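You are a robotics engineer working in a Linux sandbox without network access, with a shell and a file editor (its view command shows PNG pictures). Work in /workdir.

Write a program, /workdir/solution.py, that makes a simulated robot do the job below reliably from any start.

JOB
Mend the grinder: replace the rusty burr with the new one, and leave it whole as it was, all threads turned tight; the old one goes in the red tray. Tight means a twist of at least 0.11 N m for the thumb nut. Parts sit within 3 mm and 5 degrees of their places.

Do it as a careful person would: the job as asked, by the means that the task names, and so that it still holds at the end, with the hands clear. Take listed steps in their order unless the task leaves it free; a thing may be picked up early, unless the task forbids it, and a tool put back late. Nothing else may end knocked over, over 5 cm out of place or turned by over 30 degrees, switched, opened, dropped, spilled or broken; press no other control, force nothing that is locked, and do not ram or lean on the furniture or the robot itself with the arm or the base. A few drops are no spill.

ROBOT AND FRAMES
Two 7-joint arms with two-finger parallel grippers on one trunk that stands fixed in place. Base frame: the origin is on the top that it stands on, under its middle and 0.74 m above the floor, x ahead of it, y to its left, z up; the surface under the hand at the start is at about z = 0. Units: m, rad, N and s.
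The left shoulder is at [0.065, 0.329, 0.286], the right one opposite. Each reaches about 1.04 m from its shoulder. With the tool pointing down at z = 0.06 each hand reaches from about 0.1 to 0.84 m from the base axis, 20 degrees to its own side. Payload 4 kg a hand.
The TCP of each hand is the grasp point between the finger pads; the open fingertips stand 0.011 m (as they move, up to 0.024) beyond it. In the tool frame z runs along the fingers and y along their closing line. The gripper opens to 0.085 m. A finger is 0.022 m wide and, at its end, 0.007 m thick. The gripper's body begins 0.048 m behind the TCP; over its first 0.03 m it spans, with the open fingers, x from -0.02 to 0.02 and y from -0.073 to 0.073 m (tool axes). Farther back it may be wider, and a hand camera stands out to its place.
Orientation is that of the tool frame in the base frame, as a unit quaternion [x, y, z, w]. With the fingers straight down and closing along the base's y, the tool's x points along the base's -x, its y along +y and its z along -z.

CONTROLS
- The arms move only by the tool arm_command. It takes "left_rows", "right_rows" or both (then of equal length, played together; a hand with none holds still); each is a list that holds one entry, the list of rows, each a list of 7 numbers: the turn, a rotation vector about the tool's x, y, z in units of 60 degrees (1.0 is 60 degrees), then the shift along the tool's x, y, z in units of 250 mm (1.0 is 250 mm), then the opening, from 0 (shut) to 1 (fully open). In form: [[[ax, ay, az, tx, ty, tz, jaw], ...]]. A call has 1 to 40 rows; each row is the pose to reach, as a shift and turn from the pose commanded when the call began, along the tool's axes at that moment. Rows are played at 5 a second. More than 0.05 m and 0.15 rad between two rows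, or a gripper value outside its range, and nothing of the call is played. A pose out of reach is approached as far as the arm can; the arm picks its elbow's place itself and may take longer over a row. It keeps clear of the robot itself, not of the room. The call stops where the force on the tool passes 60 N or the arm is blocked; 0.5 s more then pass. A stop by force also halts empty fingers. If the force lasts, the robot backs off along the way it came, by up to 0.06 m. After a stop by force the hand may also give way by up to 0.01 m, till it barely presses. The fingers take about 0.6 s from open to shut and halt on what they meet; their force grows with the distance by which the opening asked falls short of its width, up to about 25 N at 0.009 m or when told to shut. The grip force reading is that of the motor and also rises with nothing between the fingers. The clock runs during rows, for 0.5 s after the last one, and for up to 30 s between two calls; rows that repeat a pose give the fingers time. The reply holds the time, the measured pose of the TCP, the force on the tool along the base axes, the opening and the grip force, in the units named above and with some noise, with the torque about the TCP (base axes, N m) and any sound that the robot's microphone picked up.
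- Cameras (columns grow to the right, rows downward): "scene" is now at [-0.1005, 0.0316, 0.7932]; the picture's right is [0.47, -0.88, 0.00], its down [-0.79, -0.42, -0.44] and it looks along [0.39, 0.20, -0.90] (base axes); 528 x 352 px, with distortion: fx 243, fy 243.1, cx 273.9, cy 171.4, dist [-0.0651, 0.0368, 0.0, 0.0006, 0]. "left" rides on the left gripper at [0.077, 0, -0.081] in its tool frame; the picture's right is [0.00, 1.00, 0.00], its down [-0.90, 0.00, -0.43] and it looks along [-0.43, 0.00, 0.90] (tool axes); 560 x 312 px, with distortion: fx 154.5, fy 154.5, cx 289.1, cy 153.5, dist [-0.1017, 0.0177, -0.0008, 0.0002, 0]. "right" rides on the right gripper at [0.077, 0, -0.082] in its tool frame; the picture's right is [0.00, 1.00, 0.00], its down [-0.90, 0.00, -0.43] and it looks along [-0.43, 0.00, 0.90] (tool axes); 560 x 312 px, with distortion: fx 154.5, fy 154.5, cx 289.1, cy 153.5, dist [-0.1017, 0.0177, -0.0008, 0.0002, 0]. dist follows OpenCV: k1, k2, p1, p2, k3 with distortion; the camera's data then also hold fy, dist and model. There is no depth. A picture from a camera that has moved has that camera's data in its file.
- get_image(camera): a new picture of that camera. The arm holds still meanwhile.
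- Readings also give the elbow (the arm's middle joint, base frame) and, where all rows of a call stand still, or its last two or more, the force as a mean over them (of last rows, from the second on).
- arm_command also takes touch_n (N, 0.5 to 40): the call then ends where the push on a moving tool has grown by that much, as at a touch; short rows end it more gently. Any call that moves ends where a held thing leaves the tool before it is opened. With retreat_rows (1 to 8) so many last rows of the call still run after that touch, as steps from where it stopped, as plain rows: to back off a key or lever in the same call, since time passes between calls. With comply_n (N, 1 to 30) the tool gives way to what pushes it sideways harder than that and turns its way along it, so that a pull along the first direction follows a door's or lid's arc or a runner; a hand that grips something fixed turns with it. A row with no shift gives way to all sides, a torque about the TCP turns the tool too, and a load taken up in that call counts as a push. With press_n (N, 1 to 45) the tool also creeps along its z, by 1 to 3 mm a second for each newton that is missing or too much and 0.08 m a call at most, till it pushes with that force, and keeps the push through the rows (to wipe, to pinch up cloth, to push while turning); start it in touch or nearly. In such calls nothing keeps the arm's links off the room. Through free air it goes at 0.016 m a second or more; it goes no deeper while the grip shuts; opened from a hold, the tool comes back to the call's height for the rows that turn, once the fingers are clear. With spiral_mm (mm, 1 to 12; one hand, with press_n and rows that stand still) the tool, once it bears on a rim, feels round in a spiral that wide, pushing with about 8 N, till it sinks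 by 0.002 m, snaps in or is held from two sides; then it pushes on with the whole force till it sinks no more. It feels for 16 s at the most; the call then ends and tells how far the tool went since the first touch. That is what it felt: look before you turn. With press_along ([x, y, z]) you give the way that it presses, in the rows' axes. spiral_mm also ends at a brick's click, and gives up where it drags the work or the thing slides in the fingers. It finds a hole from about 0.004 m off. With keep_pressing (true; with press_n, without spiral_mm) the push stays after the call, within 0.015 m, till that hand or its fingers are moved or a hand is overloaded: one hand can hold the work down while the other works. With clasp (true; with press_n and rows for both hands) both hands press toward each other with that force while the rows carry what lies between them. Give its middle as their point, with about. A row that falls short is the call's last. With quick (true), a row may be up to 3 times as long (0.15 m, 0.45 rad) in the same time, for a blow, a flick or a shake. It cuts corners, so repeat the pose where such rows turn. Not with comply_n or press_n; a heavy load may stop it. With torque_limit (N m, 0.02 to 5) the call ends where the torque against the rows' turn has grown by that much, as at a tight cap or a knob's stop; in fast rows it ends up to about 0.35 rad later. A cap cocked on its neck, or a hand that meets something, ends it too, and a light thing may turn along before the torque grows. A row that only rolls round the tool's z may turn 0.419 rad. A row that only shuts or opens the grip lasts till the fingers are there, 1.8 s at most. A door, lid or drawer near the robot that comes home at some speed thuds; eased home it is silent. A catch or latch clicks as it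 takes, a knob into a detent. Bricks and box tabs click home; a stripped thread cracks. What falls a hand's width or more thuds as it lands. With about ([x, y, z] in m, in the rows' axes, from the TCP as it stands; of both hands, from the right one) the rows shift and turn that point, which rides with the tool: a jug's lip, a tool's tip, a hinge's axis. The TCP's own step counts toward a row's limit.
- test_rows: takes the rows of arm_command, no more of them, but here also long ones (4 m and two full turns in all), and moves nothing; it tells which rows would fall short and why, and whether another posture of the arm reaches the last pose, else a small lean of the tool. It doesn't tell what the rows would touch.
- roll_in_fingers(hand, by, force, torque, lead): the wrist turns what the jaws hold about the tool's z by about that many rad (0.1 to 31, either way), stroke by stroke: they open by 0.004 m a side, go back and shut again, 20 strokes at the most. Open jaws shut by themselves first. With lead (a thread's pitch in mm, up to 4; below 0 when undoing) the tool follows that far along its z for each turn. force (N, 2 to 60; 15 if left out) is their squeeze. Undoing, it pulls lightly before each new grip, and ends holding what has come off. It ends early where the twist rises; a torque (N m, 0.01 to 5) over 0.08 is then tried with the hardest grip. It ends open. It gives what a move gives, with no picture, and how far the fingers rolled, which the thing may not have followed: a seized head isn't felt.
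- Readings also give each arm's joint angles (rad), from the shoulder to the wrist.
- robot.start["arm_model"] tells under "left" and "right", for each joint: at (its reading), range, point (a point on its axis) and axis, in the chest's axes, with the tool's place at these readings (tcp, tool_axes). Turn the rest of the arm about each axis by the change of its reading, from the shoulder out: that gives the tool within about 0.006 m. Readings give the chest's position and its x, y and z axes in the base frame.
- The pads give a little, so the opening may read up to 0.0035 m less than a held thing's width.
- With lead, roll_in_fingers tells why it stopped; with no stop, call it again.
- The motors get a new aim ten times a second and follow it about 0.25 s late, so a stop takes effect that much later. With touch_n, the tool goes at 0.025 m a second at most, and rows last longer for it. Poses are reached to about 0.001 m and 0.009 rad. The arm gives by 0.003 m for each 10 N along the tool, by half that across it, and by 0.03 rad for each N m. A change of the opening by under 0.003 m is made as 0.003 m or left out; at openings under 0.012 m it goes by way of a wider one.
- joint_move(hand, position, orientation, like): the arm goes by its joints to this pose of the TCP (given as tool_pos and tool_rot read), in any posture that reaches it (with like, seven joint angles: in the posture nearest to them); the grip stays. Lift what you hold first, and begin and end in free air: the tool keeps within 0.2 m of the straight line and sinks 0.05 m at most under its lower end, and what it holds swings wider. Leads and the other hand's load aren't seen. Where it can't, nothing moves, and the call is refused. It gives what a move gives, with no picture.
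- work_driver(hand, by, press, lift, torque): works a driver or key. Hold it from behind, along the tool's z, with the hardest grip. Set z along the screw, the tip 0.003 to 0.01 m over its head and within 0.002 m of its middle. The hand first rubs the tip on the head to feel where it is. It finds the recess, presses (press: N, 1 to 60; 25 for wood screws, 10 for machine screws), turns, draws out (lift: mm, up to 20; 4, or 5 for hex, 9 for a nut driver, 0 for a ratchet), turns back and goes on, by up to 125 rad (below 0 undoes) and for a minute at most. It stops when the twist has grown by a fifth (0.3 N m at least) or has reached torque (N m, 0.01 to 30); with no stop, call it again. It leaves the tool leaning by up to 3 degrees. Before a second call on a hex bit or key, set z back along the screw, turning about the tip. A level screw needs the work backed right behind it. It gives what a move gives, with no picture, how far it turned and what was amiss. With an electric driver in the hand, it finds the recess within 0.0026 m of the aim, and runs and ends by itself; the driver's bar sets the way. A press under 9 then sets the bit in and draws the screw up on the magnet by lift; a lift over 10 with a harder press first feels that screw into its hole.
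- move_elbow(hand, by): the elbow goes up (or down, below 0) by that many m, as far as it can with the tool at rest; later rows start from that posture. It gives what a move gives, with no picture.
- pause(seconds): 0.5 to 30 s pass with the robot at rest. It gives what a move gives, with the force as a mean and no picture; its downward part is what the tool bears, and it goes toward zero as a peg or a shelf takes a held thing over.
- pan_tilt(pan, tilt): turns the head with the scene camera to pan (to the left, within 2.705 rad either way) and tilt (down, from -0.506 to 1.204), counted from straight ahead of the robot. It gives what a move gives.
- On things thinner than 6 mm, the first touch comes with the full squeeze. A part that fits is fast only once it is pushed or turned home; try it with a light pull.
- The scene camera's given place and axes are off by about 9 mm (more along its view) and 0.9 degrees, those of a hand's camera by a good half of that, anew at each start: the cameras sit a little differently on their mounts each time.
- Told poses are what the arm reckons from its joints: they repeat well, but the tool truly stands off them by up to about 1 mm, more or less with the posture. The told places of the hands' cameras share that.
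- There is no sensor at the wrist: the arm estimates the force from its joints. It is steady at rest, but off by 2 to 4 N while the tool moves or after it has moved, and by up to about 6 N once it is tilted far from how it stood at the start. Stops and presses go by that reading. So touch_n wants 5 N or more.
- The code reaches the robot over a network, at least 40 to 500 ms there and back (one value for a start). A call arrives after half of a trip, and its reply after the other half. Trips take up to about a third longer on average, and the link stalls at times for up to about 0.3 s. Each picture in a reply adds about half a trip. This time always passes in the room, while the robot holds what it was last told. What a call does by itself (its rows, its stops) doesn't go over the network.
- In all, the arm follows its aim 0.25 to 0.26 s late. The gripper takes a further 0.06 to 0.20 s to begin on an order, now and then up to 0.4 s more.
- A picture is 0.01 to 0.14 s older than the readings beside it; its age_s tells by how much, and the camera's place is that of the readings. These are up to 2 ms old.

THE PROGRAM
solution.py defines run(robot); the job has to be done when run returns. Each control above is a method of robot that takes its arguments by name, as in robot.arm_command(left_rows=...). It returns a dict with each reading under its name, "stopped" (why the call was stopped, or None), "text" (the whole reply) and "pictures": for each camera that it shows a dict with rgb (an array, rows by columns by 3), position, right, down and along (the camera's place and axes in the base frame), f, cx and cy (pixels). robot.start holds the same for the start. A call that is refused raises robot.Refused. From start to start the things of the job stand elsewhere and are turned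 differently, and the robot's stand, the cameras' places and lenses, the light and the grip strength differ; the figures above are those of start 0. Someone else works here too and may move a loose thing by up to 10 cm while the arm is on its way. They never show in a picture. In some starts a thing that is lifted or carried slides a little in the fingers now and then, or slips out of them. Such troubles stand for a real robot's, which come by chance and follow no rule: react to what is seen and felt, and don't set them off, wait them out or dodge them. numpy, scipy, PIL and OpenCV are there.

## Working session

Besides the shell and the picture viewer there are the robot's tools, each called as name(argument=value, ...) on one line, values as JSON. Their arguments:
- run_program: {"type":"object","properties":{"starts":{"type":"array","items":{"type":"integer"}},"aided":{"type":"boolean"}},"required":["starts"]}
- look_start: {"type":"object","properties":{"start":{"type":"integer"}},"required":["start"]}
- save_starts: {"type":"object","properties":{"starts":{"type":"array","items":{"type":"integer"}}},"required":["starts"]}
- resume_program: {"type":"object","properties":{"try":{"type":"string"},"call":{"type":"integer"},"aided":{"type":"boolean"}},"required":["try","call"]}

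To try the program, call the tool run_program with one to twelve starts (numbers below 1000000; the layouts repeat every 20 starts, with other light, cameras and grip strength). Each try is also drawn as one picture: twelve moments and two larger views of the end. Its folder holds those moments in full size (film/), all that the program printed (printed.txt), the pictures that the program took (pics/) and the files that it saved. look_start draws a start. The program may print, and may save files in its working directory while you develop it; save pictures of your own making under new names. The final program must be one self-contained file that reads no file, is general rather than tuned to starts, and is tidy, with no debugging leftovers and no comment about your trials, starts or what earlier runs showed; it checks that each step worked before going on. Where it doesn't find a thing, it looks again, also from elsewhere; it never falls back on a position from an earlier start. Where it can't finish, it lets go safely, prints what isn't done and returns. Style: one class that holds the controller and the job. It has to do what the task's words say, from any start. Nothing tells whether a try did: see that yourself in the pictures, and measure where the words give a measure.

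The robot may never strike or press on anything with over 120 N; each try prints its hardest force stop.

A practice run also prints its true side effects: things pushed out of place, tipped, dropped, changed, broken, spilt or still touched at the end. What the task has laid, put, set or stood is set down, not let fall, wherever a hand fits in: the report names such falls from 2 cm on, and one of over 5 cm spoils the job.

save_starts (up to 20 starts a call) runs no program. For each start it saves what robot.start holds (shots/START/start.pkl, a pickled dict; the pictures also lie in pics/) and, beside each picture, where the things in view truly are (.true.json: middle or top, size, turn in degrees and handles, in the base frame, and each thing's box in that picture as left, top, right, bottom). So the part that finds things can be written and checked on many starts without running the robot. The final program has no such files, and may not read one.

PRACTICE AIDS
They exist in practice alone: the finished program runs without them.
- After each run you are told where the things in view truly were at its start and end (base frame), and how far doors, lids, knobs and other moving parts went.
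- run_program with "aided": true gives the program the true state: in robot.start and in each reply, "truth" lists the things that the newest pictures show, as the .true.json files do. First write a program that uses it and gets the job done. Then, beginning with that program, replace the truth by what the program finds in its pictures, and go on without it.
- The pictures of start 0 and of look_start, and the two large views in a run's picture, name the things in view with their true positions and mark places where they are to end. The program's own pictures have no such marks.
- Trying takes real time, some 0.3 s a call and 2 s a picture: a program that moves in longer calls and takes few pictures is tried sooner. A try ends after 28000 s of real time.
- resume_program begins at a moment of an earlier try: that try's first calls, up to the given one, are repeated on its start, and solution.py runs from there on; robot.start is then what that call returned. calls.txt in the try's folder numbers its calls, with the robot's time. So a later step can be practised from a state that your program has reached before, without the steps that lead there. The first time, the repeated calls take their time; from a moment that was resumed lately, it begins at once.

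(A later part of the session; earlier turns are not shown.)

```bash
cd /workdir; ls; wc -l main.py dbg.py x1.py; cat main.py
```

```text
c1.py
col.py
crop.py
dbg.py
e1.py
e10.py
e11.py
e2.py
e3.py
e4.py
e5.py
e6.py
e7.py
e8.py
e9.py
fb.py
kin.py
lib.py
log.txt
main.py
main_v1.py
mk.sh
mont.py
pics
pl.py
runs
s1.py
shots
solution.py
start0
t1.py
t2.py
t3.py
t4.py
t5.py
t6.py
tab.py
tab.txt
vis.py
x1.py
 1125 main.py
   94 dbg.py
   36 x1.py
 1255 total
"""Mends a hand coffee grinder: takes it apart, swaps the cone burr and builds it up again.

A thing's pose is (x, y, yaw). A stance of the hand is (x, y, z, yaw, lean): the TCP, the
heading of the side that faces away from the hand's camera, and how far the hand leans that way.
"""
import math
from types import SimpleNamespace as Record

import cv2
import numpy as np
from scipy import ndimage, optimize
from scipy.spatial.transform import Rotation

UP = np.array([0.0, 0.0, 1.0])


def heading(angle):
    """Level unit vectors."""
    return np.stack([np.cos(angle), np.sin(angle), np.zeros(np.shape(angle))], -1)


def wrap(angle, period=math.tau):
    return (angle + period / 2) % period - period / 2


def dot(a, b):
    return np.sum(a * b, -1)


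def norm(a):
    return np.linalg.norm(a, axis=-1)


def rotation(vector):
    return Rotation.from_rotvec(vector).as_matrix()


def rise(height):
    """An upward step of a stance."""
    return np.array([0.0, 0.0, height, 0.0, 0.0])


def tool_axes(stance):
    yaw, lean = stance[..., 3], stance[..., 4:]
    y = heading(yaw + math.pi / 2)
    z = -np.sin(lean) * heading(yaw) - np.cos(lean) * UP
    return np.stack([np.cross(y, z), y, z], -1)


def circle(radius, z, count=24, x=0.0, gap=0.0):
    """Points with outward normals, less an opening toward +x; a negative radius faces inward."""
    normals = heading(gap + (np.arange(count) + 0.5) * (math.tau - 2 * gap) / count)
    return radius * normals + [x, 0.0, z], normals


def sides(half_width, z, along, headings):
    """Points with outward normals on straight edges that face the given headings."""
    angles = np.repeat(headings, len(along))
    shifts = np.tile(along, len(headings))[:, None] * heading(angles + math.pi / 2)
    return half_width * heading(angles) + shifts + z * UP, heading(angles)


def corners(half_width, z, count):
    """The edges of a square near its corners."""
    along = np.linspace(0.034, 0.058, count)
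    return sides(half_width, z, np.r_[-along, along], np.arange(4) * math.pi / 2)


def shank(half_width, z, count):
    """The two edges of the crank's arm."""
    points, normals = sides(half_width, z, np.linspace(-0.022, 0.022, count),
                            [math.pi / 2, -math.pi / 2])
    return points + [0.042, 0.0, 0.0], normals


# Colour classes. A palette row holds log R/G, log B/G and log brightness, less the table's.
TABLE, PALE, WOOD, RED, BLUE, BRASS, BLACK, UNSEEN = range(8)
PALETTE = np.float32([
    (TABLE, 0, 0, 0), (TABLE, 0.02, -0.03, -0.7), (TABLE, 0.04, 0.02, 0.3),
    (PALE, 0.22, 0.08, 0.45), (PALE, 0.22, 0.06, -0.25), (BLACK, 0.25, 0, -1.35),
    (WOOD, 0.58, -0.25, -0.6), (WOOD, 0.5, -0.2, -0.1), (RED, 1.05, 0, -0.6),
    (BLUE, -0.06, 0.42, -0.4), (BRASS, 0.45, -0.8, -0.1), (BRASS, 0.36, -0.5, 0.3)])
GROUND, GREY, RUST = (TABLE, BLUE, RED), (PALE, BLACK), (WOOD, RED)

# Colour channels that fall from the inside of an outline to its outside.
REDDER, YELLOWER, GREYER, BRIGHTER = np.float32(
    [(1, -1, 0), (1, 0, -1), (0.6, -1, 0.4), (0.7, 0.3, 0)])


def other_than(*kinds):
    return [kind for kind in range(UNSEEN) if kind not in kinds]


# A thing is searched by its marks (where which colours show) and measured by its outlines.
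MILL_MARKS = [(circle(0.005, 0.163), [BRASS]), (circle(0.033, 0.12), GREY),
              (circle(0.058, 0.03), [WOOD]), (circle(0.14, 0.03), GROUND)]
BOX_MARKS = [(corners(0.059, 0.062, 5), [WOOD]), (corners(0.067, 0.062, 5), other_than(WOOD))]
BOX_OUTLINE = (corners(0.063, 0.062, 18), REDDER)
MILL_OUTLINES = [BOX_OUTLINE, (circle(0.0455, 0.122, 140), -YELLOWER),
                 (circle(0.0133, 0.164, 70), YELLOWER)]
TRAY_MARKS = {colour: [(circle(0.056, 0.01), [colour]), (circle(0.035, 0.005), [colour]),
                       (circle(0.098, 0.01), [TABLE])] for colour in (RED, BLUE)}

# Parts, top down. seat: height of the foot when built in. hold, ahead, aside, lean: the grip,
# from the foot's middle. The low parts are taken with a lean so that the palm clears the spindle.
PARTS = [
    dict(name="thumb nut", seat=0.148, radius=0.014, hold=0.027, opening=0.038, width=0.0265,
         marks=[(circle(0.0105, 0.016), [BRASS]), (circle(0.004, 0.019), [BRASS, PALE]),
                (circle(0.0175, 0.014), other_than(BRASS))],
         outlines=[(circle(0.0133, 0.016, 70), YELLOWER)]),
    dict(name="crank", seat=0.136, radius=0.056, hold=0.026, opening=0.04, width=0.0232,
         middle=0.0425,
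         marks=[(circle(0.009, 0.012), GREY), (shank(0.003, 0.01, 8), GREY),
                (circle(0.008, 0.024, x=0.084), RUST), (shank(0.011, 0.01, 8), GROUND),
                (circle(0.016, 0.012, gap=1.0), GROUND)],
         outlines=[(circle(0.012, 0.012, 70, gap=1.0), GREYER), (shank(0.007, 0.01, 20), GREYER),
                   (circle(0.013, 0.022, 40, x=0.084), REDDER)]),
    dict(name="cover", seat=0.113, radius=0.046, hold=0.036, opening=0.04, width=0.0237,
         marks=[(circle(0.042, 0.009), GREY), (circle(0.022, 0.009), GREY),
                (circle(0.05, 0.009), other_than(*GREY))],
         outlines=[(circle(0.0455, 0.009, 140), GREYER)]),
    dict(name="hopper", seat=0.074, radius=0.046, hold=0.0615, opening=0.018, width=0.0045,
         aside=0.0432,
         marks=[(circle(0.042, 0.045), [BRASS, WOOD]), (circle(0.03, 0.03), [BRASS]),
                (circle(0.05, 0.045), other_than(BRASS))],
         outlines=[(circle(0.045, 0.045, 140), YELLOWER)]),
    dict(name="ring burr", seat=0.062, radius=0.026, hold=0.037, opening=0.066, width=0.0509,
         ahead=0.004, lean=math.radians(30),
         marks=[(circle(0.0225, 0.023), [PALE]), (circle(0.03, 0.023), other_than(PALE)),
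                (circle(0.011, 0.023), other_than(PALE))],
         outlines=[(circle(0.0255, 0.023, 100), GREYER), (circle(-0.0195, 0.023, 80), BRIGHTER)]),
    dict(name="rusty burr", seat=0.062, radius=0.021, hold=0.05, opening=0.034, width=0.0179,
         ahead=0.006, lean=math.radians(30),
         marks=[(circle(0.016, 0.005), RUST), (circle(0.011, 0.015), RUST),
                (circle(0.025, 0.005), other_than(*RUST))],
         outlines=[(circle(0.0205, 0.002, 80), REDDER)]),
    dict(name="new burr", seat=0.062, radius=0.021, hold=0.05, opening=0.034, width=0.0179,
         ahead=0.006, lean=math.radians(30),
         marks=[(circle(0.0072, 0.036), [PALE]), (circle(0.002, 0.036), other_than(PALE)),
                (circle(0.028, 0.004), GROUND)],
         outlines=[(circle(0.009, 0.036, 50), BRIGHTER), (circle(-0.0053, 0.036, 30), BRIGHTER)])]

JAW_SPAN = 0.085
OVER_MILL = 0.19       # a foot at this height clears the whole grinder
OVER_TABLE = 0.075     # and at this one all that lies on the table
OVER_LEAFLET = 0.3
SPINDLE_TOP = 0.159
PITCH = 0.001
MOST_TURNS = 12
ROLL_STEP = 0.25
TIGHT = 0.25           # N m
MAP_CELL, MAP_CORNER, MAP_SHAPE = 0.01, np.array([-0.3, -0.95]), (150, 190)
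MAST = [(0.0, 0.0, 0.065, 0.12), (-0.02, 0.0, 0.035, 0.35), (-0.07, 0.0, 0.05, 1.0)]
# Balls (x, y, z, radius) that wrap the hand, in the tool frame.
HAND_BALLS = np.array([
    (0, 0.025, 0, 0.018), (0, -0.025, 0, 0.018), (0, 0.045, -0.055, 0.03),
    (0, -0.045, -0.055, 0.03), (0.07, 0.025, -0.1, 0.035), (0.07, -0.025, -0.1, 0.035),
    (0, 0, -0.12, 0.045), (0, 0, -0.2, 0.05), (0, 0, -0.3, 0.055)])


class GrinderMender:
    """Finds the things, drives one arm and does the job. A part that is lost raises LookupError."""

    def __init__(self, robot):
        self.robot = robot
        self.reading = robot.start
        self.arms = {hand: self.read_arm(hand) for hand in ("left", "right")}
        self.mounts = {camera: np.zeros(6) for camera in ("scene", "left", "right")}
        self.parts = [Record(**{"ahead": 0.0, "aside": 0.0, "lean": 0.0, "middle": 0.0, **part},
                             pose=None, z=part["seat"], off=0.0, turn=0.0) for part in PARTS]
        self.nut, self.crank, self.cover, self.hopper, self.ring, self.rusty, self.new = self.parts
        self.hand = self.held = self.here = self.axes = self.mill = self.nut_top = None
        self.opening = JAW_SPAN
        self.views, self.trays, self.blocked = [], {}, []
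        self.free = self.to_leaflet = self.to_wall = None

    # ------------------------------------------------------------------ seeing

    def develop(self, camera, picture):
        """Makes a view of a picture: its colour classes and the camera's corrected place."""
        rgb = picture["rgb"].astype(np.float32)
        soft = cv2.GaussianBlur(rgb, (0, 0), 0.7) + 3
        tone = np.log(np.dstack([soft[..., ::2] / soft[..., 1:2], soft.mean(2)]))
        green = (tone[..., :2].max(2) < -0.02) & (tone[..., :2].mean(2) < -0.12) & (tone[..., 2] > 3.6)
        if green.any():
            tone -= np.median(tone[green], 0)
        apart = (tone[:, :, None] - PALETTE[:, 1:]) * np.float32([1, 1, 0.35])
        kinds = PALETTE[dot(apart, apart).argmin(2), 0].astype(np.uint8)
        view = Record(camera=camera, picture=picture, rgb=rgb, kinds=kinds, reading=self.reading)
        self.remount(view, self.mounts[camera])
        return view

    def look(self, camera=None):
        camera = camera or self.hand
        return self.develop(camera, self.robot.get_image(camera=camera)["pictures"][camera])

    @staticmethod
    def remount(view, mount):
        """Shifts and turns a view's camera in its own axes."""
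        told = np.array([view.picture[key] for key in ("right", "down", "along")], float)
        view.eye = view.picture["position"] + mount[:3] @ told
        view.axes = rotation(mount[3:]) @ told

    @staticmethod
    def project(view, points):
        """Rows and columns at which points show."""
        lens = view.picture
        seen = (points - view.eye) @ view.axes.T
        x, y = (seen[..., k] / np.maximum(seen[..., 2], 1e-3) for k in (0, 1))
        k1, k2, p1, p2, k3 = lens["dist"]
        r2 = x * x + y * y
        scale = 1 + r2 * (k1 + r2 * (k2 + r2 * k3))
        column = lens["cx"] + lens["f"] * (x * scale + 2 * p1 * x * y + p2 * (r2 + 2 * x * x))
        row = lens["cy"] + lens["fy"] * (y * scale + p1 * (r2 + 2 * y * y) + 2 * p2 * x * y)
        return np.where(r2 < 7, [row, column], -9.0)

    def sample(self, view, image, points, outside=0.0):
        return ndimage.map_coordinates(image.astype(np.float32), self.project(view, points),
                                       order=1, cval=outside)

    @staticmethod
    def placed(shape, pose, z=0.0):
        turn = rotation(pose[2] * UP)
        return shape[0] @ turn.T + [pose[0], pose[1], z], shape[1] @ turn.T

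    def share(self, view, mark, pose, z=0.0):
        """How much of a mark shows its colours."""
        return self.sample(view, np.isin(view.kinds, mark[1]), self.placed(mark[0], pose, z)[0]).mean()

    def search(self, view, marks, near, z=0.0, span=0.15, step=0.0015, turns=(0.0,)):
        """The pose within a span at which the marks fit best, and how well (0 to 1)."""
        size = 2 * round(span / step) + 1
        layers = []
        for (points, _), kinds in marks:
            rim = int(norm(points[:, :2]).max() / step) + 1
            ticks = (np.arange(size + 2 * rim) - size // 2 - rim) * step
            grid = np.meshgrid(near[0] + ticks, near[1] + ticks, z + points[0, 2], indexing="ij")
            layer = self.sample(view, np.isin(view.kinds, kinds), np.concatenate(grid, 2))
            layers.append((points, rim, cv2.GaussianBlur(layer, (0, 0), 0.8)))
        ticks = (np.arange(size) - size // 2) * step
        nearness = 1 - 0.05 * np.hypot(*np.meshgrid(ticks, ticks)) / span
        best = (np.array(near, float), 0.0)
        for yaw in near[2] + np.asarray(turns):
            score = 1.0
            for points, rim, layer in layers:
                cells = np.rint((points @ rotation(yaw * UP).T)[:, :2] / step).astype(int) + rim
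                hits = sum(layer[i:i + size, j:j + size] for i, j in cells)
                score = score * (0.02 + hits / len(cells))
            score = score ** (1 / len(layers)) * nearness
            i, j = np.unravel_index(score.argmax(), score.shape)
            if score[i, j] > best[1]:
                best = (np.array([near[0] + ticks[i], near[1] + ticks[j], yaw]), score[i, j])
        return best

    def edges(self, view, outline, pose, z, reach):
        """Finds an outline's edge within some pixels along each of its normals."""
        points, normals = self.placed(outline[0], pose, z)
        pixel = norm(points.mean(0) - view.eye) / view.picture["f"]
        steps = np.arange(-int(3 * reach) - 6, int(3 * reach) + 7) * pixel / 3
        probes = points[:, None] + steps[:, None] * normals[:, None]
        profile = self.sample(view, view.rgb @ outline[1], probes, np.nan)
        fall = np.nan_to_num(-3 * ndimage.gaussian_filter1d(profile, 2.0, axis=1, order=1))[:, 5:-5]
        peak = fall[:, 1:-1].argmax(1) + 1
        a, b, c = (fall[np.arange(len(fall)), peak + k] for k in (-1, 0, 1))
        found = (b > a) & (b >= c) & (b > 0)
        shift = steps[5 + peak] + found * pixel / 6 * (a - c) / np.minimum(a - 2 * b + c, -1e-6)
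        weight = found * np.minimum(b / max(np.percentile(b, 60), 2), 1) ** 2
        return Record(points=points, normals=normals, shift=shift, weight=weight, pixel=pixel)

    def measure(self, view, outlines, pose, z=0.0, reaches=(3, 2, 1.5)):
        """Lays outlines on their edges: the pose, each one's growth and the share that fits."""
        pose = np.array(pose, float)
        for reach in reaches:
            slopes, shifts, weights = [], [], []
            for k, outline in enumerate(outlines):
                edge = self.edges(view, outline, pose, z, reach)
                slope = np.zeros((len(edge.points), 3 + len(outlines)))
                slope[:, :2] = edge.normals[:, :2]
                slope[:, 2] = np.cross(edge.points - [*pose[:2], 0], edge.normals)[:, 2]
                slope[:, 3 + k] = 1
                slopes.append(slope / edge.pixel)
                shifts.append(edge.shift / edge.pixel)
                weights.append(edge.weight)
            slope, shift, weight = map(np.concatenate, (slopes, shifts, weights))
            prior = np.diag([1e4, 1e4, 10] + [3e5] * len(outlines))
            change = np.zeros(len(prior))
            for scatter in (2, 1, 0.6, 0.4, 0.4):
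                trust = weight / (1 + ((shift - slope @ change) / scatter) ** 2) ** 2
                change = np.linalg.solve((slope.T * trust) @ slope + prior, slope.T @ (trust * shift))
            pose += change[:3]
        return pose, change[3:], np.mean((np.abs(shift - slope @ change) < 0.6) & (weight > 0.1))

    def solve_mount(self, views, poses):
< truncated lines 339-848 >
...raw_map()

    def find_part(self, view, part, near, z, span=0.15):
        """The pose of a part that stands upright at some height, or None."""
        turns = np.radians(np.arange(-180, 180, 3)) if part is self.crank else (0.0,)
        pose, score = self.search(view, part.marks, near, z, span, turns=turns)
        if score < 0.6:
            return None
        pose, _, quality = self.measure(view, part.outlines, pose, z)
        return pose if quality > 0.4 else None

    def locate_part(self, part):
        """Measures a part that lies loose from straight above; gives the heading for its grip."""
        higher = 0.0
        for _ in range(6):
            yaw = self.best_yaw(part, part.pose, part.z)[0]
            self.travel(self.viewing(part, self.middle(part), OVER_TABLE + higher, yaw))
            pose = self.find_part(self.look(), part, part.pose, part.z, 0.15 + higher)
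            if pose is None:
                higher += 0.05
                continue
            moved, part.pose = norm(pose[:2] - part.pose[:2]), pose
            best = self.best_yaw(part, pose, part.z)[0]
            if moved < 0.012 and not higher and (part is not self.crank or abs(best - yaw) < 0.3):
                return best if part is self.crank else yaw
            higher = 0.0
        raise RuntimeError(f"the {part.name} can't be found standing upright")

    def locate_tray(self, colour, part):
        """Measures a tray from above; gives the heading at which to work in it."""
        for attempt in range(4):
            near = self.trays[colour]
            yaw = self.best_yaw(part, near, 0.0)[0]
            self.travel(self.viewing(part, near, OVER_MILL + 0.03 * attempt, yaw))
            pose, score = self.search(self.look(), TRAY_MARKS[colour], near, span=0.2, step=0.002)
            if score > 0.55:
                self.trays[colour] = pose
                if norm(pose[:2] - near[:2]) < 0.03:
                    return yaw
        raise RuntimeError("a tray can't be made out")

    def shows_on_mill(self, view, part):
        """Whether a part is seen in its place on the spindle."""
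        if part is self.crank:
            return self.share(view, part.marks[1], self.mill, part.seat) > 0.5
        if part is self.new:
            return self.share(view, self.rusty.marks[1], self.mill, part.seat) < 0.3
        return self.share(view, part.marks[0], self.mill, part.seat) > 0.5

    # ---------------------------------------------------------------- handling

    def grasp(self, part):
        """Finds a part, on the spindle or loose, and shuts the fingers on it."""
        for _ in range(4):
            self.opening = part.opening
            if part.pose is None:
                yaw, pose, over = self.locate_mill(part)[0], self.mill, OVER_MILL
            else:
                yaw, pose, over = self.locate_part(part), part.pose, OVER_TABLE
            if part is self.nut and part.pose is None and self.nut_top is None:
                self.nut_top = self.feel_nut(yaw)
            grip = self.gripping(part, pose, part.z, yaw)
            above = self.gripping(part, pose, over, yaw)
            self.move(above)
            if self.lower(grip + rise(0.015)) < 0.002 and self.lower(grip) < 0.002:
                part.off = (self.here[:3] - grip[:3]) @ heading(yaw)
                self.set_jaws(0.0)
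                if self.holds(part):
                    self.held = part
                    if part is self.crank:
                        part.turn = math.pi * round(abs(wrap(yaw - pose[2])) / math.pi)
                    return
                self.set_jaws(part.opening)
            self.move(np.r_[self.here[:2], above[2:]])
        raise RuntimeError(f"the {part.name} can't be gripped")

    def let_go(self, part, over):
        self.set_jaws(part.opening)
        self.move(np.r_[self.here[:2], over + part.hold, self.here[3:]])

    def pull_off(self, part):
        """Draws the held part straight up off the spindle."""
        clear = self.here + rise(SPINDLE_TOP + 0.004 - part.seat)
        if clear[2] > OVER_MILL + part.hold:
            clear[2] = OVER_MILL + part.hold
        if not self.move(clear, step=0.008):
            raise RuntimeError(f"the {part.name} doesn't come off the spindle")

    def set_down(self, part, pose, z, yaw):
        """Stands the held part at a place below; tells whether it met the ground there."""
        rest = self.gripping(part, pose, z, yaw)
        self.move(rest + rise(max(self.here[2] - rest[2], OVER_TABLE)), rest + rise(0.04))
        if self.lower(rest - rise(0.008)) > 0.02:
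            self.move(rest + rise(OVER_TABLE))
            return False
        part.pose, part.z = np.array(pose), z
        self.let_go(part, OVER_TABLE)
        return True

    def is_bare(self, view, part, pose):
        """Whether the table shows at a place, as far as the hand and its load let it be seen."""
        kinds = self.without_robot(view)
        foot = self.here[:3] - self.gripping(part, np.zeros(2), 0.0, self.here[3])[:3]
        for z in (-0.015, 0.015, 0.045):
            rim = self.placed(circle(part.radius + 0.004, z, x=part.middle), [*foot[:2], pose[2]], foot[2])
            cv2.fillConvexPoly(kinds, self.project(view, rim[0]).T[:, ::-1].astype(np.int32), UNSEEN)
        points = np.concatenate([self.placed(circle(k * (part.radius + 0.008), 0.0, x=part.middle), pose)[0]
                                 for k in (0.3, 0.7, 1.0)])
        return self.sample(view, ~np.isin(kinds, [TABLE, UNSEEN]), points).mean() < 0.08

    def lay_aside(self, part):
        """Stands the held part on a bare piece of the table."""
        for _ in range(5):
            spot, yaw = self.free_spot(part)
            self.travel(self.viewing(part, spot, OVER_MILL - 0.06, yaw))
            if self.is_bare(self.look(), part, spot) and self.set_down(part, spot, 0.0, yaw):
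                return
            self.blocked.append((*spot[:2], 0.03, 0.04))
        raise RuntimeError(f"there is no room for the {part.name}")

    def scrap(self, part):
        """Stands the held part in the red tray."""
        for _ in range(3):
            yaw = self.locate_tray(RED, part)
            if self.set_down(part, self.trays[RED], 0.004, yaw):
                return
        raise RuntimeError(f"the {part.name} can't be set down in the red tray")

    def put_on(self, part, seat):
        """Slides the held part down the spindle; tells whether its foot got to that height."""
        yaw = self.locate_mill(part)[0]
        self.move(self.gripping(part, self.mill, OVER_MILL, yaw))
        if part is self.nut:
            self.twist(self.stroke_range()[1])
            yaw = self.here[3]
        home = self.gripping(part, self.mill, seat, yaw)
        self.line_up(self.gripping(part, self.mill, SPINDLE_TOP + 0.017, yaw))
        slack = 0.0025 if part is self.nut else 0.005
        aim = home - rise(0.004)
        if part in (self.ring, self.hopper):
            for nudge in [np.zeros(3), *circle(0.0012, 0, 5)[0], *circle(0.0025, 0, 8)[0]]:
                aim[:2] = home[:2] + nudge[:2]
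                if nudge.any():
                    self.move(self.here + rise(0.004))
                    self.line_up(np.r_[aim[:2], self.here[2], aim[3:]])
                if self.lower(aim) < 0.004 + slack:
                    return True
            return False
        for attempt in range(4):
            if attempt and self.here[2] > home[2] + slack:
                self.feel_for_hole()
                aim[:2] = self.here[:2]
            if self.lower(aim) < 0.004 + slack:
                return True
        return False

    def build_in(self, part):
        """Puts the held part in its place on the spindle and lets go of it there."""
        if not self.put_on(part, part.seat):
            self.move(np.r_[self.here[:2], OVER_MILL + part.hold, self.here[3:]], step=0.008)
            self.lay_aside(part)
            return False
        part.pose, part.z = None, part.seat
        self.let_go(part, OVER_MILL)
        return self.shows_on_mill(self.locate_mill(part)[1], part)

    def nut_is_free(self):
        """Tries the held nut with a light pull, and lets it back if it is on its thread."""
        start, force = self.here.copy(), self.reading[f"{self.hand}_ft_force"][2]
        for pull in (0.0025, 0.005):
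            self.move(start + rise(pull))
            if (start[2] + pull - self.here[2] > 0.0012
                    or force - self.reading[f"{self.hand}_ft_force"][2] > 4):
                self.move(self.here - rise(0.0025))
                return False
        return True

    def feel_nut(self, yaw):
        """The height at which the shut fingers touch the top of the nut."""
        above = self.gripping(self.nut, self.mill, OVER_MILL, yaw)
        self.set_jaws(0.0)
        self.move(above)
        self.lower(above - rise(0.04))
        top = self.here[2]
        self.move(above)
        self.set_jaws(self.nut.opening)
        return top

    def wind_back(self, yaw):
        """Lets go of the nut on its thread and rolls round it to a heading."""
        self.set_jaws(self.nut.opening)
        grip = self.gripping(self.nut, self.mill, self.nut.z, self.stroke_range().mean())
        path = self.steps([grip])
        if self.poised(path, sway=1.5) < len(path) or abs(self.joints[2]) > 1.4:
            self.swing_to(grip)
            self.move(np.r_[grip[:2], OVER_MILL + self.nut.hold, grip[3:]])
            self.lower(grip)
        self.twist(yaw, point=grip[:3])

    def stroke(self, yaw, **options):
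        """Grips the nut and turns it toward a heading; tells the angle."""
        if not self.held:
            self.set_jaws(0.0)
            if not self.holds(self.nut):
                raise LookupError("the thumb nut isn't between the fingers")
            self.held = self.nut
        angle = self.twist(yaw, PITCH, **options)
        self.nut.z = max(self.nut.z + PITCH * angle / math.tau, self.nut.seat)
        return abs(angle)

    def unscrew(self):
        """Turns the held nut stroke by stroke until it comes off."""
        (low, high), turned = self.stroke_range(), 0.0
        while turned < MOST_TURNS * math.tau:
            turned += max(self.stroke(high), 1.0)
            if turned > 2 * math.tau and self.nut_is_free():
                return
            self.wind_back(low)
        raise RuntimeError("the thumb nut doesn't come off")

    def screw_on(self, nut):
        """Starts the held nut on its thread and turns it tight; tells whether it is right down."""
        for _ in range(3):
            if self.put_on(nut, nut.seat + 0.0065):
                nut.z = self.here[2] - nut.hold
                self.stroke(self.stroke_range()[0], torque_limit=TIGHT)
                if not self.nut_is_free():
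                    break
            self.move(np.r_[self.here[:2], OVER_MILL + nut.hold, self.here[3:]])
        else:
            self.lay_aside(nut)
            return False
        (low, high), turned, nut.pose = self.stroke_range(), 0.0, None
        while turned < MOST_TURNS * math.tau:
            self.wind_back(high)
            turned += max(self.stroke(low, torque_limit=TIGHT), 1.0)
            if self.reading["stopped"] and self.tighten():
                self.let_go(nut, OVER_MILL)
                return self.feel_nut(self.locate_mill(nut)[0]) < self.nut_top + 0.0025
        raise RuntimeError("the thumb nut doesn't get tight")

    def tighten(self):
        """Tries the nut with the full twist, twice over; tells whether it stood."""
        self.wind_back(self.stroke_range().mean() + 0.3)
        for _ in range(2):
            self.take_stock(self.robot.roll_in_fingers(
                hand=self.hand, by=1.2, force=25, torque=TIGHT, lead=1000 * PITCH))
            if "rose to the torque" not in self.reading["text"]:
                return False
        return True

    def shift(self, part, deliver):
        """Takes a part from where it is and hands it to a step; goes after it if it slips."""
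        for _ in range(5):
            try:
                self.grasp(part)
                if part is self.nut and part.pose is None:
                    self.unscrew()
                if part.pose is None:
                    self.pull_off(part)
                if deliver(part) is not False:
                    return
            except LookupError as loss:
                print(f"{loss}; looking for it")
                self.recover(part)
        raise RuntimeError(f"the {part.name} can't be brought to its place")

    def recover(self, part):
        """Finds out where a lost part has come to rest."""
        fell = np.r_[self.here[:2], self.here[3] - part.turn]
        self.let_go(part, max(OVER_MILL, self.here[2] - part.hold))
        if norm(fell[:2] - self.mill[:2]) < 0.08 and self.shows_on_mill(self.locate_mill(part)[1], part):
            part.pose, part.z = None, part.seat
        else:
            part.pose, part.z = fell, 0.0

    # ----------------------------------------------------------------- the job

    def prepare(self):
        self.survey()
        self.choose_hand()
        self.take_up(self.hand)
        self.stow("left" if self.hand == "right" else "right")
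        self.calibrate()

    def fetch_new_burr(self):
        self.locate_tray(BLUE, self.new)
        self.new.pose, self.new.z = self.trays[BLUE].copy(), 0.004
        self.shift(self.new, self.build_in)

    def withdraw(self):
        """Sets down what the hand still holds, and lifts the hand clear."""
        if self.here is None:
            return
        try:
            if self.held:
                self.lay_aside(self.held)
        except (RuntimeError, LookupError, self.robot.Refused):
            if self.held:
                self.move(np.r_[self.here[:2], self.held.hold - 0.01, self.here[3:]], touch_n=6)
        self.set_jaws(min(self.gap + 0.012, JAW_SPAN))
        self.move(self.here + rise(max(OVER_LEAFLET - self.here[2], 0)))

    def run(self):
        outer = [self.nut, self.crank, self.cover, self.hopper, self.ring]
        steps = [("find the things", self.prepare, ())]
        steps += [(f"take off the {part.name}", self.shift, (part, self.lay_aside)) for part in outer]
        steps += [("put the rusty burr in the red tray", self.shift, (self.rusty, self.scrap)),
                  ("put in the new burr", self.fetch_new_burr, ())]
        steps += [(f"put back the {part.name}", self.shift, (part, self.build_in)) for part in outer[:0:-1]]
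        steps += [("screw the thumb nut tight", self.shift, (self.nut, self.screw_on))]
        try:
            while steps:
                steps[0][1](*steps[0][2])
                steps.pop(0)
            print("The grinder is mended.")
        except (RuntimeError, self.robot.Refused) as trouble:
            print(f"Stopped: {trouble}. Not done: {'; '.join(step[0] for step in steps)}.")
        self.withdraw()


def run(robot):
    GrinderMender(robot).run()
```

```bash
cd /workdir; sed -n 255,560p main.py
```

```text
    def edges(self, view, outline, pose, z, reach):
        """Finds an outline's edge within some pixels along each of its normals."""
        points, normals = self.placed(outline[0], pose, z)
        pixel = norm(points.mean(0) - view.eye) / view.picture["f"]
        steps = np.arange(-int(3 * reach) - 6, int(3 * reach) + 7) * pixel / 3
        probes = points[:, None] + steps[:, None] * normals[:, None]
        profile = self.sample(view, view.rgb @ outline[1], probes, np.nan)
        fall = np.nan_to_num(-3 * ndimage.gaussian_filter1d(profile, 2.0, axis=1, order=1))[:, 5:-5]
        peak = fall[:, 1:-1].argmax(1) + 1
        a, b, c = (fall[np.arange(len(fall)), peak + k] for k in (-1, 0, 1))
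        found = (b > a) & (b >= c) & (b > 0)
        shift = steps[5 + peak] + found * pixel / 6 * (a - c) / np.minimum(a - 2 * b + c, -1e-6)
        weight = found * np.minimum(b / max(np.percentile(b, 60), 2), 1) ** 2
        return Record(points=points, normals=normals, shift=shift, weight=weight, pixel=pixel)

    def measure(self, view, outlines, pose, z=0.0, reaches=(3, 2, 1.5)):
        """Lays outlines on their edges: the pose, each one's growth and the share that fits."""
        pose = np.array(pose, float)
        for reach in reaches:
            slopes, shifts, weights = [], [], []
            for k, outline in enumerate(outlines):
                edge = self.edges(view, outline, pose, z, reach)
                slope = np.zeros((len(edge.points), 3 + len(outlines)))
                slope[:, :2] = edge.normals[:, :2]
                slope[:, 2] = np.cross(edge.points - [*pose[:2], 0], edge.normals)[:, 2]
                slope[:, 3 + k] = 1
                slopes.append(slope / edge.pixel)
                shifts.append(edge.shift / edge.pixel)
                weights.append(edge.weight)
            slope, shift, weight = map(np.concatenate, (slopes, shifts, weights))
            prior = np.diag([1e4, 1e4, 10] + [3e5] * len(outlines))
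            change = np.zeros(len(prior))
            for scatter in (2, 1, 0.6, 0.4, 0.4):
                trust = weight / (1 + ((shift - slope @ change) / scatter) ** 2) ** 2
                change = np.linalg.solve((slope.T * trust) @ slope + prior, slope.T @ (trust * shift))
            pose += change[:3]
        return pose, change[3:], np.mean((np.abs(shift - slope @ change) < 0.6) & (weight > 0.1))

    def solve_mount(self, views, poses):
        """Fits the hand camera's mount to views of the whole grinder; tells the misfit in pixels."""
        rays = []
        for view, pose in zip(views, poses):
            for k, outline in enumerate(MILL_OUTLINES):
                own = self.measure(view, [outline], pose)[0]
                edge = self.edges(view, outline, own, 0.0, 1.5)
                seen = edge.points + edge.shift[:, None] * edge.normals - view.eye
                rays.append((view, k, seen @ view.axes.T, np.sqrt(edge.weight) / edge.pixel))

        def misfits(x):
            terms = [x[:3] / 0.01, x[3:6] / 0.02, x[9:] / 0.0005]
            for view, k, seen, weight in rays:
                self.remount(view, x[:6])
                (points, normals), ray = MILL_OUTLINES[k][0], seen @ view.axes
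                hit = view.eye + ray * ((points[:, 2] - view.eye[2]) / ray[:, 2])[:, None]
                hit = (hit - [x[6], x[7], 0]) @ rotation(x[8] * UP)
                off = norm(hit[:, :2]) - norm(points[:, :2]) if k else dot(hit - points, normals)
                terms.append((off - x[9 + k]) * weight)
            return np.concatenate(terms)

        guess = np.r_[self.mounts[self.hand], poses[-1], np.zeros(len(MILL_OUTLINES))]
        fit = optimize.least_squares(misfits, guess, loss="soft_l1", f_scale=0.3, x_scale=0.001)
        return fit.x[:6], fit.x[6:9], np.percentile(np.abs(fit.fun), 75)

    def without_robot(self, view):
        """A view's colour classes, less the fingers and the arms."""
        kinds = view.kinds.copy()
        if view.camera != "scene":
            kinds[int(view.picture["cy"]) + 15:] = UNSEEN
        for hand, arm in self.arms.items():
            tcp, axes = self.tool_pose(hand, view.reading)
            joints = [arm.shoulder * [1, 1, 0], arm.shoulder, view.reading[f"{hand}_elbow"]]
            if hand != view.camera:
                joints += [tcp - arm.lengths[2] * axes[:, 2], tcp]
            points = np.concatenate([np.linspace(a, b, 15) for a, b in zip(joints, joints[1:])])
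            for point, (row, column) in zip(points, self.project(view, points).T):
                if row != -9:
                    size = 0.08 * view.picture["f"] / ((point - view.eye) @ view.axes[2])
                    cv2.circle(kinds, (int(column), int(row)), int(size), UNSEEN, -1)
        return kinds

    def draw_map(self):
        """Distances from each cell of the table to what isn't bare top, the leaflet and the walls."""
        cells = np.stack(np.indices(MAP_SHAPE), -1) * MAP_CELL + MAP_CORNER
        points = np.dstack([cells, np.zeros(MAP_SHAPE)])
        bare, ground, pale = np.zeros((3, *MAP_SHAPE), bool)
        for view in self.views:
            kinds = self.without_robot(view)
            for layer, wanted in ((bare, [TABLE]), (ground, [TABLE, BLUE]), (pale, [PALE])):
                seen = self.sample(view, np.isin(kinds, wanted), points) > 0.6
                layer |= ndimage.binary_opening(seen, np.ones((3, 3)))
        patches = ndimage.label(ground)[0]
        table = np.argwhere(patches == np.bincount(patches[ground]).argmax())
        hull = cv2.convexHull(table[:, ::-1].astype(np.int32))
        inside = cv2.fillConvexPoly(np.zeros(MAP_SHAPE, np.uint8), hull, 1) > 0
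        solid = ndimage.binary_opening(pale & ~ground, np.ones((5, 5)))
        leaflet = ndimage.binary_opening(solid & inside, np.ones((5, 5)))
        self.free, self.to_leaflet, self.to_wall = (
            MAP_CELL * ndimage.distance_transform_edt(np.pad(layer[1:-1, 1:-1], 1))
            for layer in (bare & inside, ~leaflet, ~(solid & ~inside)))

    @staticmethod
    def on_map(layer, points):
        cells = np.moveaxis((points[..., :2] - MAP_CORNER) / MAP_CELL, -1, 0)
        return ndimage.map_coordinates(layer, cells, order=1)

    # ---------------------------------------------------------------- planning

    def read_arm(self, hand):
        model = self.reading["arm_model"][hand]
        chest = np.array(self.reading["chest axes"])
        points = np.array([*model["point"], model["tcp"]]) @ chest + self.reading["chest position"]
        axes = np.array(model["axis"]) @ chest
        return Record(at=model["at"], limits=np.array(model["range"]).T, points=points,
                      axes=axes / norm(axes)[:, None], tool=(np.array(model["tool_axes"]) @ chest).T,
                      shoulder=points[1], side=np.sign(axes[0, 2]),
                      lengths=norm(np.diff(points[1::2], axis=0)))

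    @staticmethod
    def chain(arm, angles):
        """The joints' points (the TCP last), their axes and the tool's axes at these angles."""
        points, axes, tool = arm.points.copy(), arm.axes.copy(), arm.tool
        for k, turn in reversed(list(enumerate(rotation(axes * (angles - arm.at)[:, None])))):
            points[k + 1:] = points[k] + (points[k + 1:] - points[k]) @ turn.T
            axes[k + 1:], tool = axes[k + 1:] @ turn.T, turn @ tool
        return points, axes, tool

    def posture(self, stance):
        """Joint angles, elbow and wrist at a stance, with the elbow straight up."""
        arm, axes = self.arms[self.hand], tool_axes(stance)
        upper, fore, hand = arm.lengths
        wrist = stance[..., :3] - hand * axes[..., 2]
        span = wrist - arm.shoulder
        swing = np.arctan2(span[..., 1], span[..., 0])
        bend = np.arccos(np.clip((dot(span, span) - upper ** 2 - fore ** 2) / (2 * upper * fore), -1, 1))
        tilt = (np.arctan2(norm(span[..., :2]), span[..., 2])
                - np.arctan2(fore * np.sin(bend), upper + fore * np.cos(bend)))
        upper_way, fore_way = (np.sin(a)[..., None] * heading(swing) + np.cos(a)[..., None] * UP
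                               for a in (tilt, tilt + bend))
        hinge, wrist_hinge = heading(swing + math.pi / 2), np.cross(fore_way, axes[..., 2])
        twist = np.arctan2(dot(np.cross(wrist_hinge, hinge), fore_way), dot(hinge, wrist_hinge))
        roll = np.arctan2(dot(np.cross(wrist_hinge, axes[..., 1]), axes[..., 2]),
                          -dot(wrist_hinge, axes[..., 1]))
        angles = [arm.side * swing, tilt, 0 * tilt, bend, arm.side * twist,
                  np.arccos(np.clip(dot(fore_way, axes[..., 2]), -1, 1)), arm.side * roll]
        return np.stack(angles, -1), arm.shoulder + upper * upper_way, wrist

    def poised(self, path, sway=0.9):
        """How many stances of a path the arm will pass with its elbow up and off the walls.

        Along rows the arm moves its joints as little as it can, which lets the elbow wander.
        """
        arm, angles = self.arms[self.hand], self.joints
        upright, elbows, _ = self.posture(path)
        room = np.minimum(self.on_map(self.to_wall, elbows) - 0.015, 0.13)
        for k, stance in enumerate(path):
            for _ in range(2):
                points, axes, tool = self.chain(arm, angles)
                slopes = np.hstack([np.cross(axes, points[7] - points[:7]), axes]).T
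                turn = Rotation.from_matrix(tool_axes(stance) @ tool.T).as_rotvec()
                angles = angles + np.linalg.pinv(slopes, 1e-3) @ np.r_[stance[:3] - points[7], turn]
            if (np.abs(angles - upright[k])[[0, 2]].max() > sway
                    or np.any(np.clip(angles, *arm.limits + [[0.04], [-0.04]]) != angles)
                    or self.on_map(self.to_wall, points[3:4])[0] < room[k]):
                return k
        return len(path)

    @staticmethod
    def middle(part):
        return part.pose[:2] + part.middle * heading(part.pose[2])[:2]

    def posts(self, near=None):
        """Upright cylinders (x, y, radius, height) round what stands about, less that at a pose."""
        robot = MAST + [(*arm.shoulder[:2], 0.065, 0.4) for arm in self.arms.values()]
        things = [(*self.mill[:2], 0.095, 0.17), *self.blocked]
        things += [(*pose[:2], 0.085, 0.03) for pose in self.trays.values()]
        things += [(*self.middle(part), part.radius, 0.045) for part in self.parts
                   if part.pose is not None and part is not self.held]
        return robot + [post for post in things if near is None or norm(near[:2] - post[:2]) > 0.05]

    def crowding(self, stance, posts):
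        """Grows from zero as the hand or the forearm comes near something."""
        _, elbow, wrist = self.posture(stance)
        balls = stance[..., None, :3] + HAND_BALLS[:, :3] @ np.swapaxes(tool_axes(stance), -1, -2)
        balls = np.concatenate([balls, np.stack([elbow, (elbow + wrist) / 2], -2)], -2)
        z = balls[..., 2]
        gaps = [self.on_map(self.to_wall, balls),
                np.hypot(self.on_map(self.to_leaflet, balls) + 0.2 * z, np.maximum(z - 0.27, 0))]
        gaps += [np.hypot(np.maximum(norm(balls[..., :2] - (x, y)) - radius, 0), np.maximum(z - top, 0))
                 for x, y, radius, top in posts]
        gaps = np.min(gaps, 0) - np.r_[HAND_BALLS[:, 3], 0.05, 0.05]
        return np.sum(np.maximum(1 - gaps / 0.04, 0) ** 2, -1)

    def strain(self, stance):
        """Grows from zero as the arm comes near a limit."""
        angles, _, wrist = self.posture(stance)
        span = wrist - self.arms[self.hand].shoulder
        excess = [(norm(span) - 0.69) / 0.015, (0.29 - norm(span)) / 0.015,
                  (0.16 - norm(span[..., :2])) / 0.04, (np.abs(angles[..., 4]) - 1.5) / 0.5,
                  (angles[..., 5] - 1.7) / 0.15, (0.45 - angles[..., 5]) / 0.2,
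                  (np.abs(angles[..., 6]) - 2.4) / 0.4]
        return np.sum(np.maximum(excess, 0) ** 2, 0)

    @staticmethod
    def stance(where, z, yaw, lean=0.0, ahead=0.0, aside=0.0):
        point = np.asarray(where)[..., :2] + (
            ahead * heading(yaw) + aside * heading(yaw + math.pi / 2))[..., :2]
        return np.stack(np.broadcast_arrays(point[..., 0], point[..., 1], z, yaw, lean), -1)

    def gripping(self, part, where, z, yaw):
        """The stance that holds a part with its foot at a place."""
        ahead = part.ahead + (part.off if part is self.held else 0.0)
        return self.stance(where, z + part.hold, yaw, part.lean, ahead, part.aside)

    def viewing(self, part, where, z, yaw):
        """The stance near that grip that has the camera about straight over the place."""
        return self.stance(where, z + part.hold, yaw, part.lean, 0.055 if part.lean else 0.077)

    def easy_yaw(self, where):
        """The heading at which the last joint stands in the middle of its range."""
        span = np.asarray(where)[..., :2] - self.arms[self.hand].shoulder[:2]
        return np.arctan2(span[..., 1], span[..., 0]) + math.pi

    def effort(self, part, where, z, yaw, posts):
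        """How awkward it is to see and to grip a part at a place with some heading."""
        over = OVER_MILL if z > 0.03 else OVER_TABLE
        stances = [self.gripping(part, where, z, yaw), self.viewing(part, where, over, yaw),
                   self.viewing(part, where, OVER_MILL, yaw), self.gripping(part, where, OVER_MILL, yaw)]
        roll = yaw - self.easy_yaw(where)
        change = 0.0 if self.here is None else roll - (self.here[3] - self.easy_yaw(self.here))
        return (sum(self.strain(stance) + self.crowding(stance, posts) for stance in stances)
                + 0.03 * roll ** 2 + 0.06 * change ** 2)

    def best_yaw(self, part, pose, z):
        """The best heading for a grip, and its effort. The crank is gripped along its arm."""
        easy = self.easy_yaw(pose)
        if part is self.crank:
            turns = np.array([part.turn] if part is self.held else [0.0, math.pi])
            yaws = easy + wrap(pose[2] + turns - easy)
        else:
            yaws = easy + np.linspace(-2.6, 2.6, 27)
        efforts = self.effort(part, pose, z, yaws, self.posts(pose))
        return yaws[efforts.argmin()], efforts.min()

    def choose_hand(self):
        efforts = {}
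        for self.hand in self.arms:
            places = [(part, self.mill, part.seat) for part in self.parts]
            places += [(self.rusty, self.trays[RED], 0.0), (self.new, self.trays[BLUE], 0.0)]
            elbow = self.posture(self.gripping(self.nut, self.mill, self.nut.seat, 0.0))[1]
            efforts[self.hand] = (sum(self.best_yaw(*place)[1] for place in places)
                                  + max(0.3 - self.on_map(self.to_wall, elbow[None])[0], 0) * 20)
        self.hand = min(efforts, key=efforts.get)
        return efforts

    def free_spot(self, part):
        """A bare place near the grinder to lay a part, and the heading to do it with."""
        cells = np.argwhere(self.free[::2, ::2] > part.radius + 0.025)
        spots, posts = cells * 2 * MAP_CELL + MAP_CORNER, self.posts()
        for x, y, radius, _ in posts:
            spots = spots[norm(spots - (x, y)) > radius + part.radius + 0.02]
        if not len(spots):
            raise RuntimeError(f"there is no room for the {part.name}")
        yaws = self.easy_yaw(spots)[:, None] + np.linspace(-2.0, 2.0, 11)
        feet = spots[:, None] - part.middle * heading(yaws - part.turn)[..., :2]
        ways = np.linspace(spots, self.mill[:2], 12)[:-3]
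        drawbacks = (3 * norm(spots - self.mill[:2])
                     + 10 * np.maximum(part.radius + 0.06 - self.on_map(self.free, spots), 0)
                     + 10 * np.maximum(0.14 - self.on_map(self.to_leaflet, ways).min(0), 0))
        efforts = self.effort(part, feet, 0.0, yaws, posts) + drawbacks[:, None]
        best = np.unravel_index(efforts.argmin(), efforts.shape)
        return np.r_[feet[best], yaws[best] - part.turn], yaws[best]

    def stroke_range(self):
        """The least and the greatest heading between which the hand can turn on the nut."""
        yaws = self.easy_yaw(self.mill) + np.linspace(-2.5, 2.5, 51)
        stances = self.gripping(self.nut, self.mill, self.nut.seat, yaws)
        crowding = self.crowding(stances, self.posts(self.mill))
        runs = ndimage.label(crowding <= crowding.min() + 0.6)[0]
        return yaws[runs == np.bincount(runs[runs > 0]).argmax()][[0, -1]]

    # ------------------------------------------------------------------ moving

    @staticmethod
    def tool_pose(hand, reading):
        return (np.array(reading[f"{hand}_tool_pos"], float),
                Rotation.from_quat(reading[f"{hand}_tool_rot"]).as_matrix())

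    @property
    def gap(self):
        return self.reading[f"{self.hand}_finger_gap"]

    @property
    def joints(self):
        return np.array(self.reading[f"{self.hand}_joint angles"])

    def holds(self, part):
        return abs(self.gap - part.width) < min(0.003, 0.6 * part.width)

    def take_stock(self, reading, goal=None, yaw=None):
        """Notes where the hand is. Its turn counts as commanded unless it fell short of the goal."""
        self.reading = reading
        tcp, self.axes = self.tool_pose(self.hand, reading)
        arrived = (goal is not None and not reading["stopped"] and "out of reach" not in reading["text"]
                   and norm(tcp - goal[:3]) < 0.008 and np.abs(self.axes - tool_axes(goal)).max() < 0.04)
        if arrived:
            self.here, self.axes = np.r_[tcp, goal[3:]], tool_axes(goal)
```

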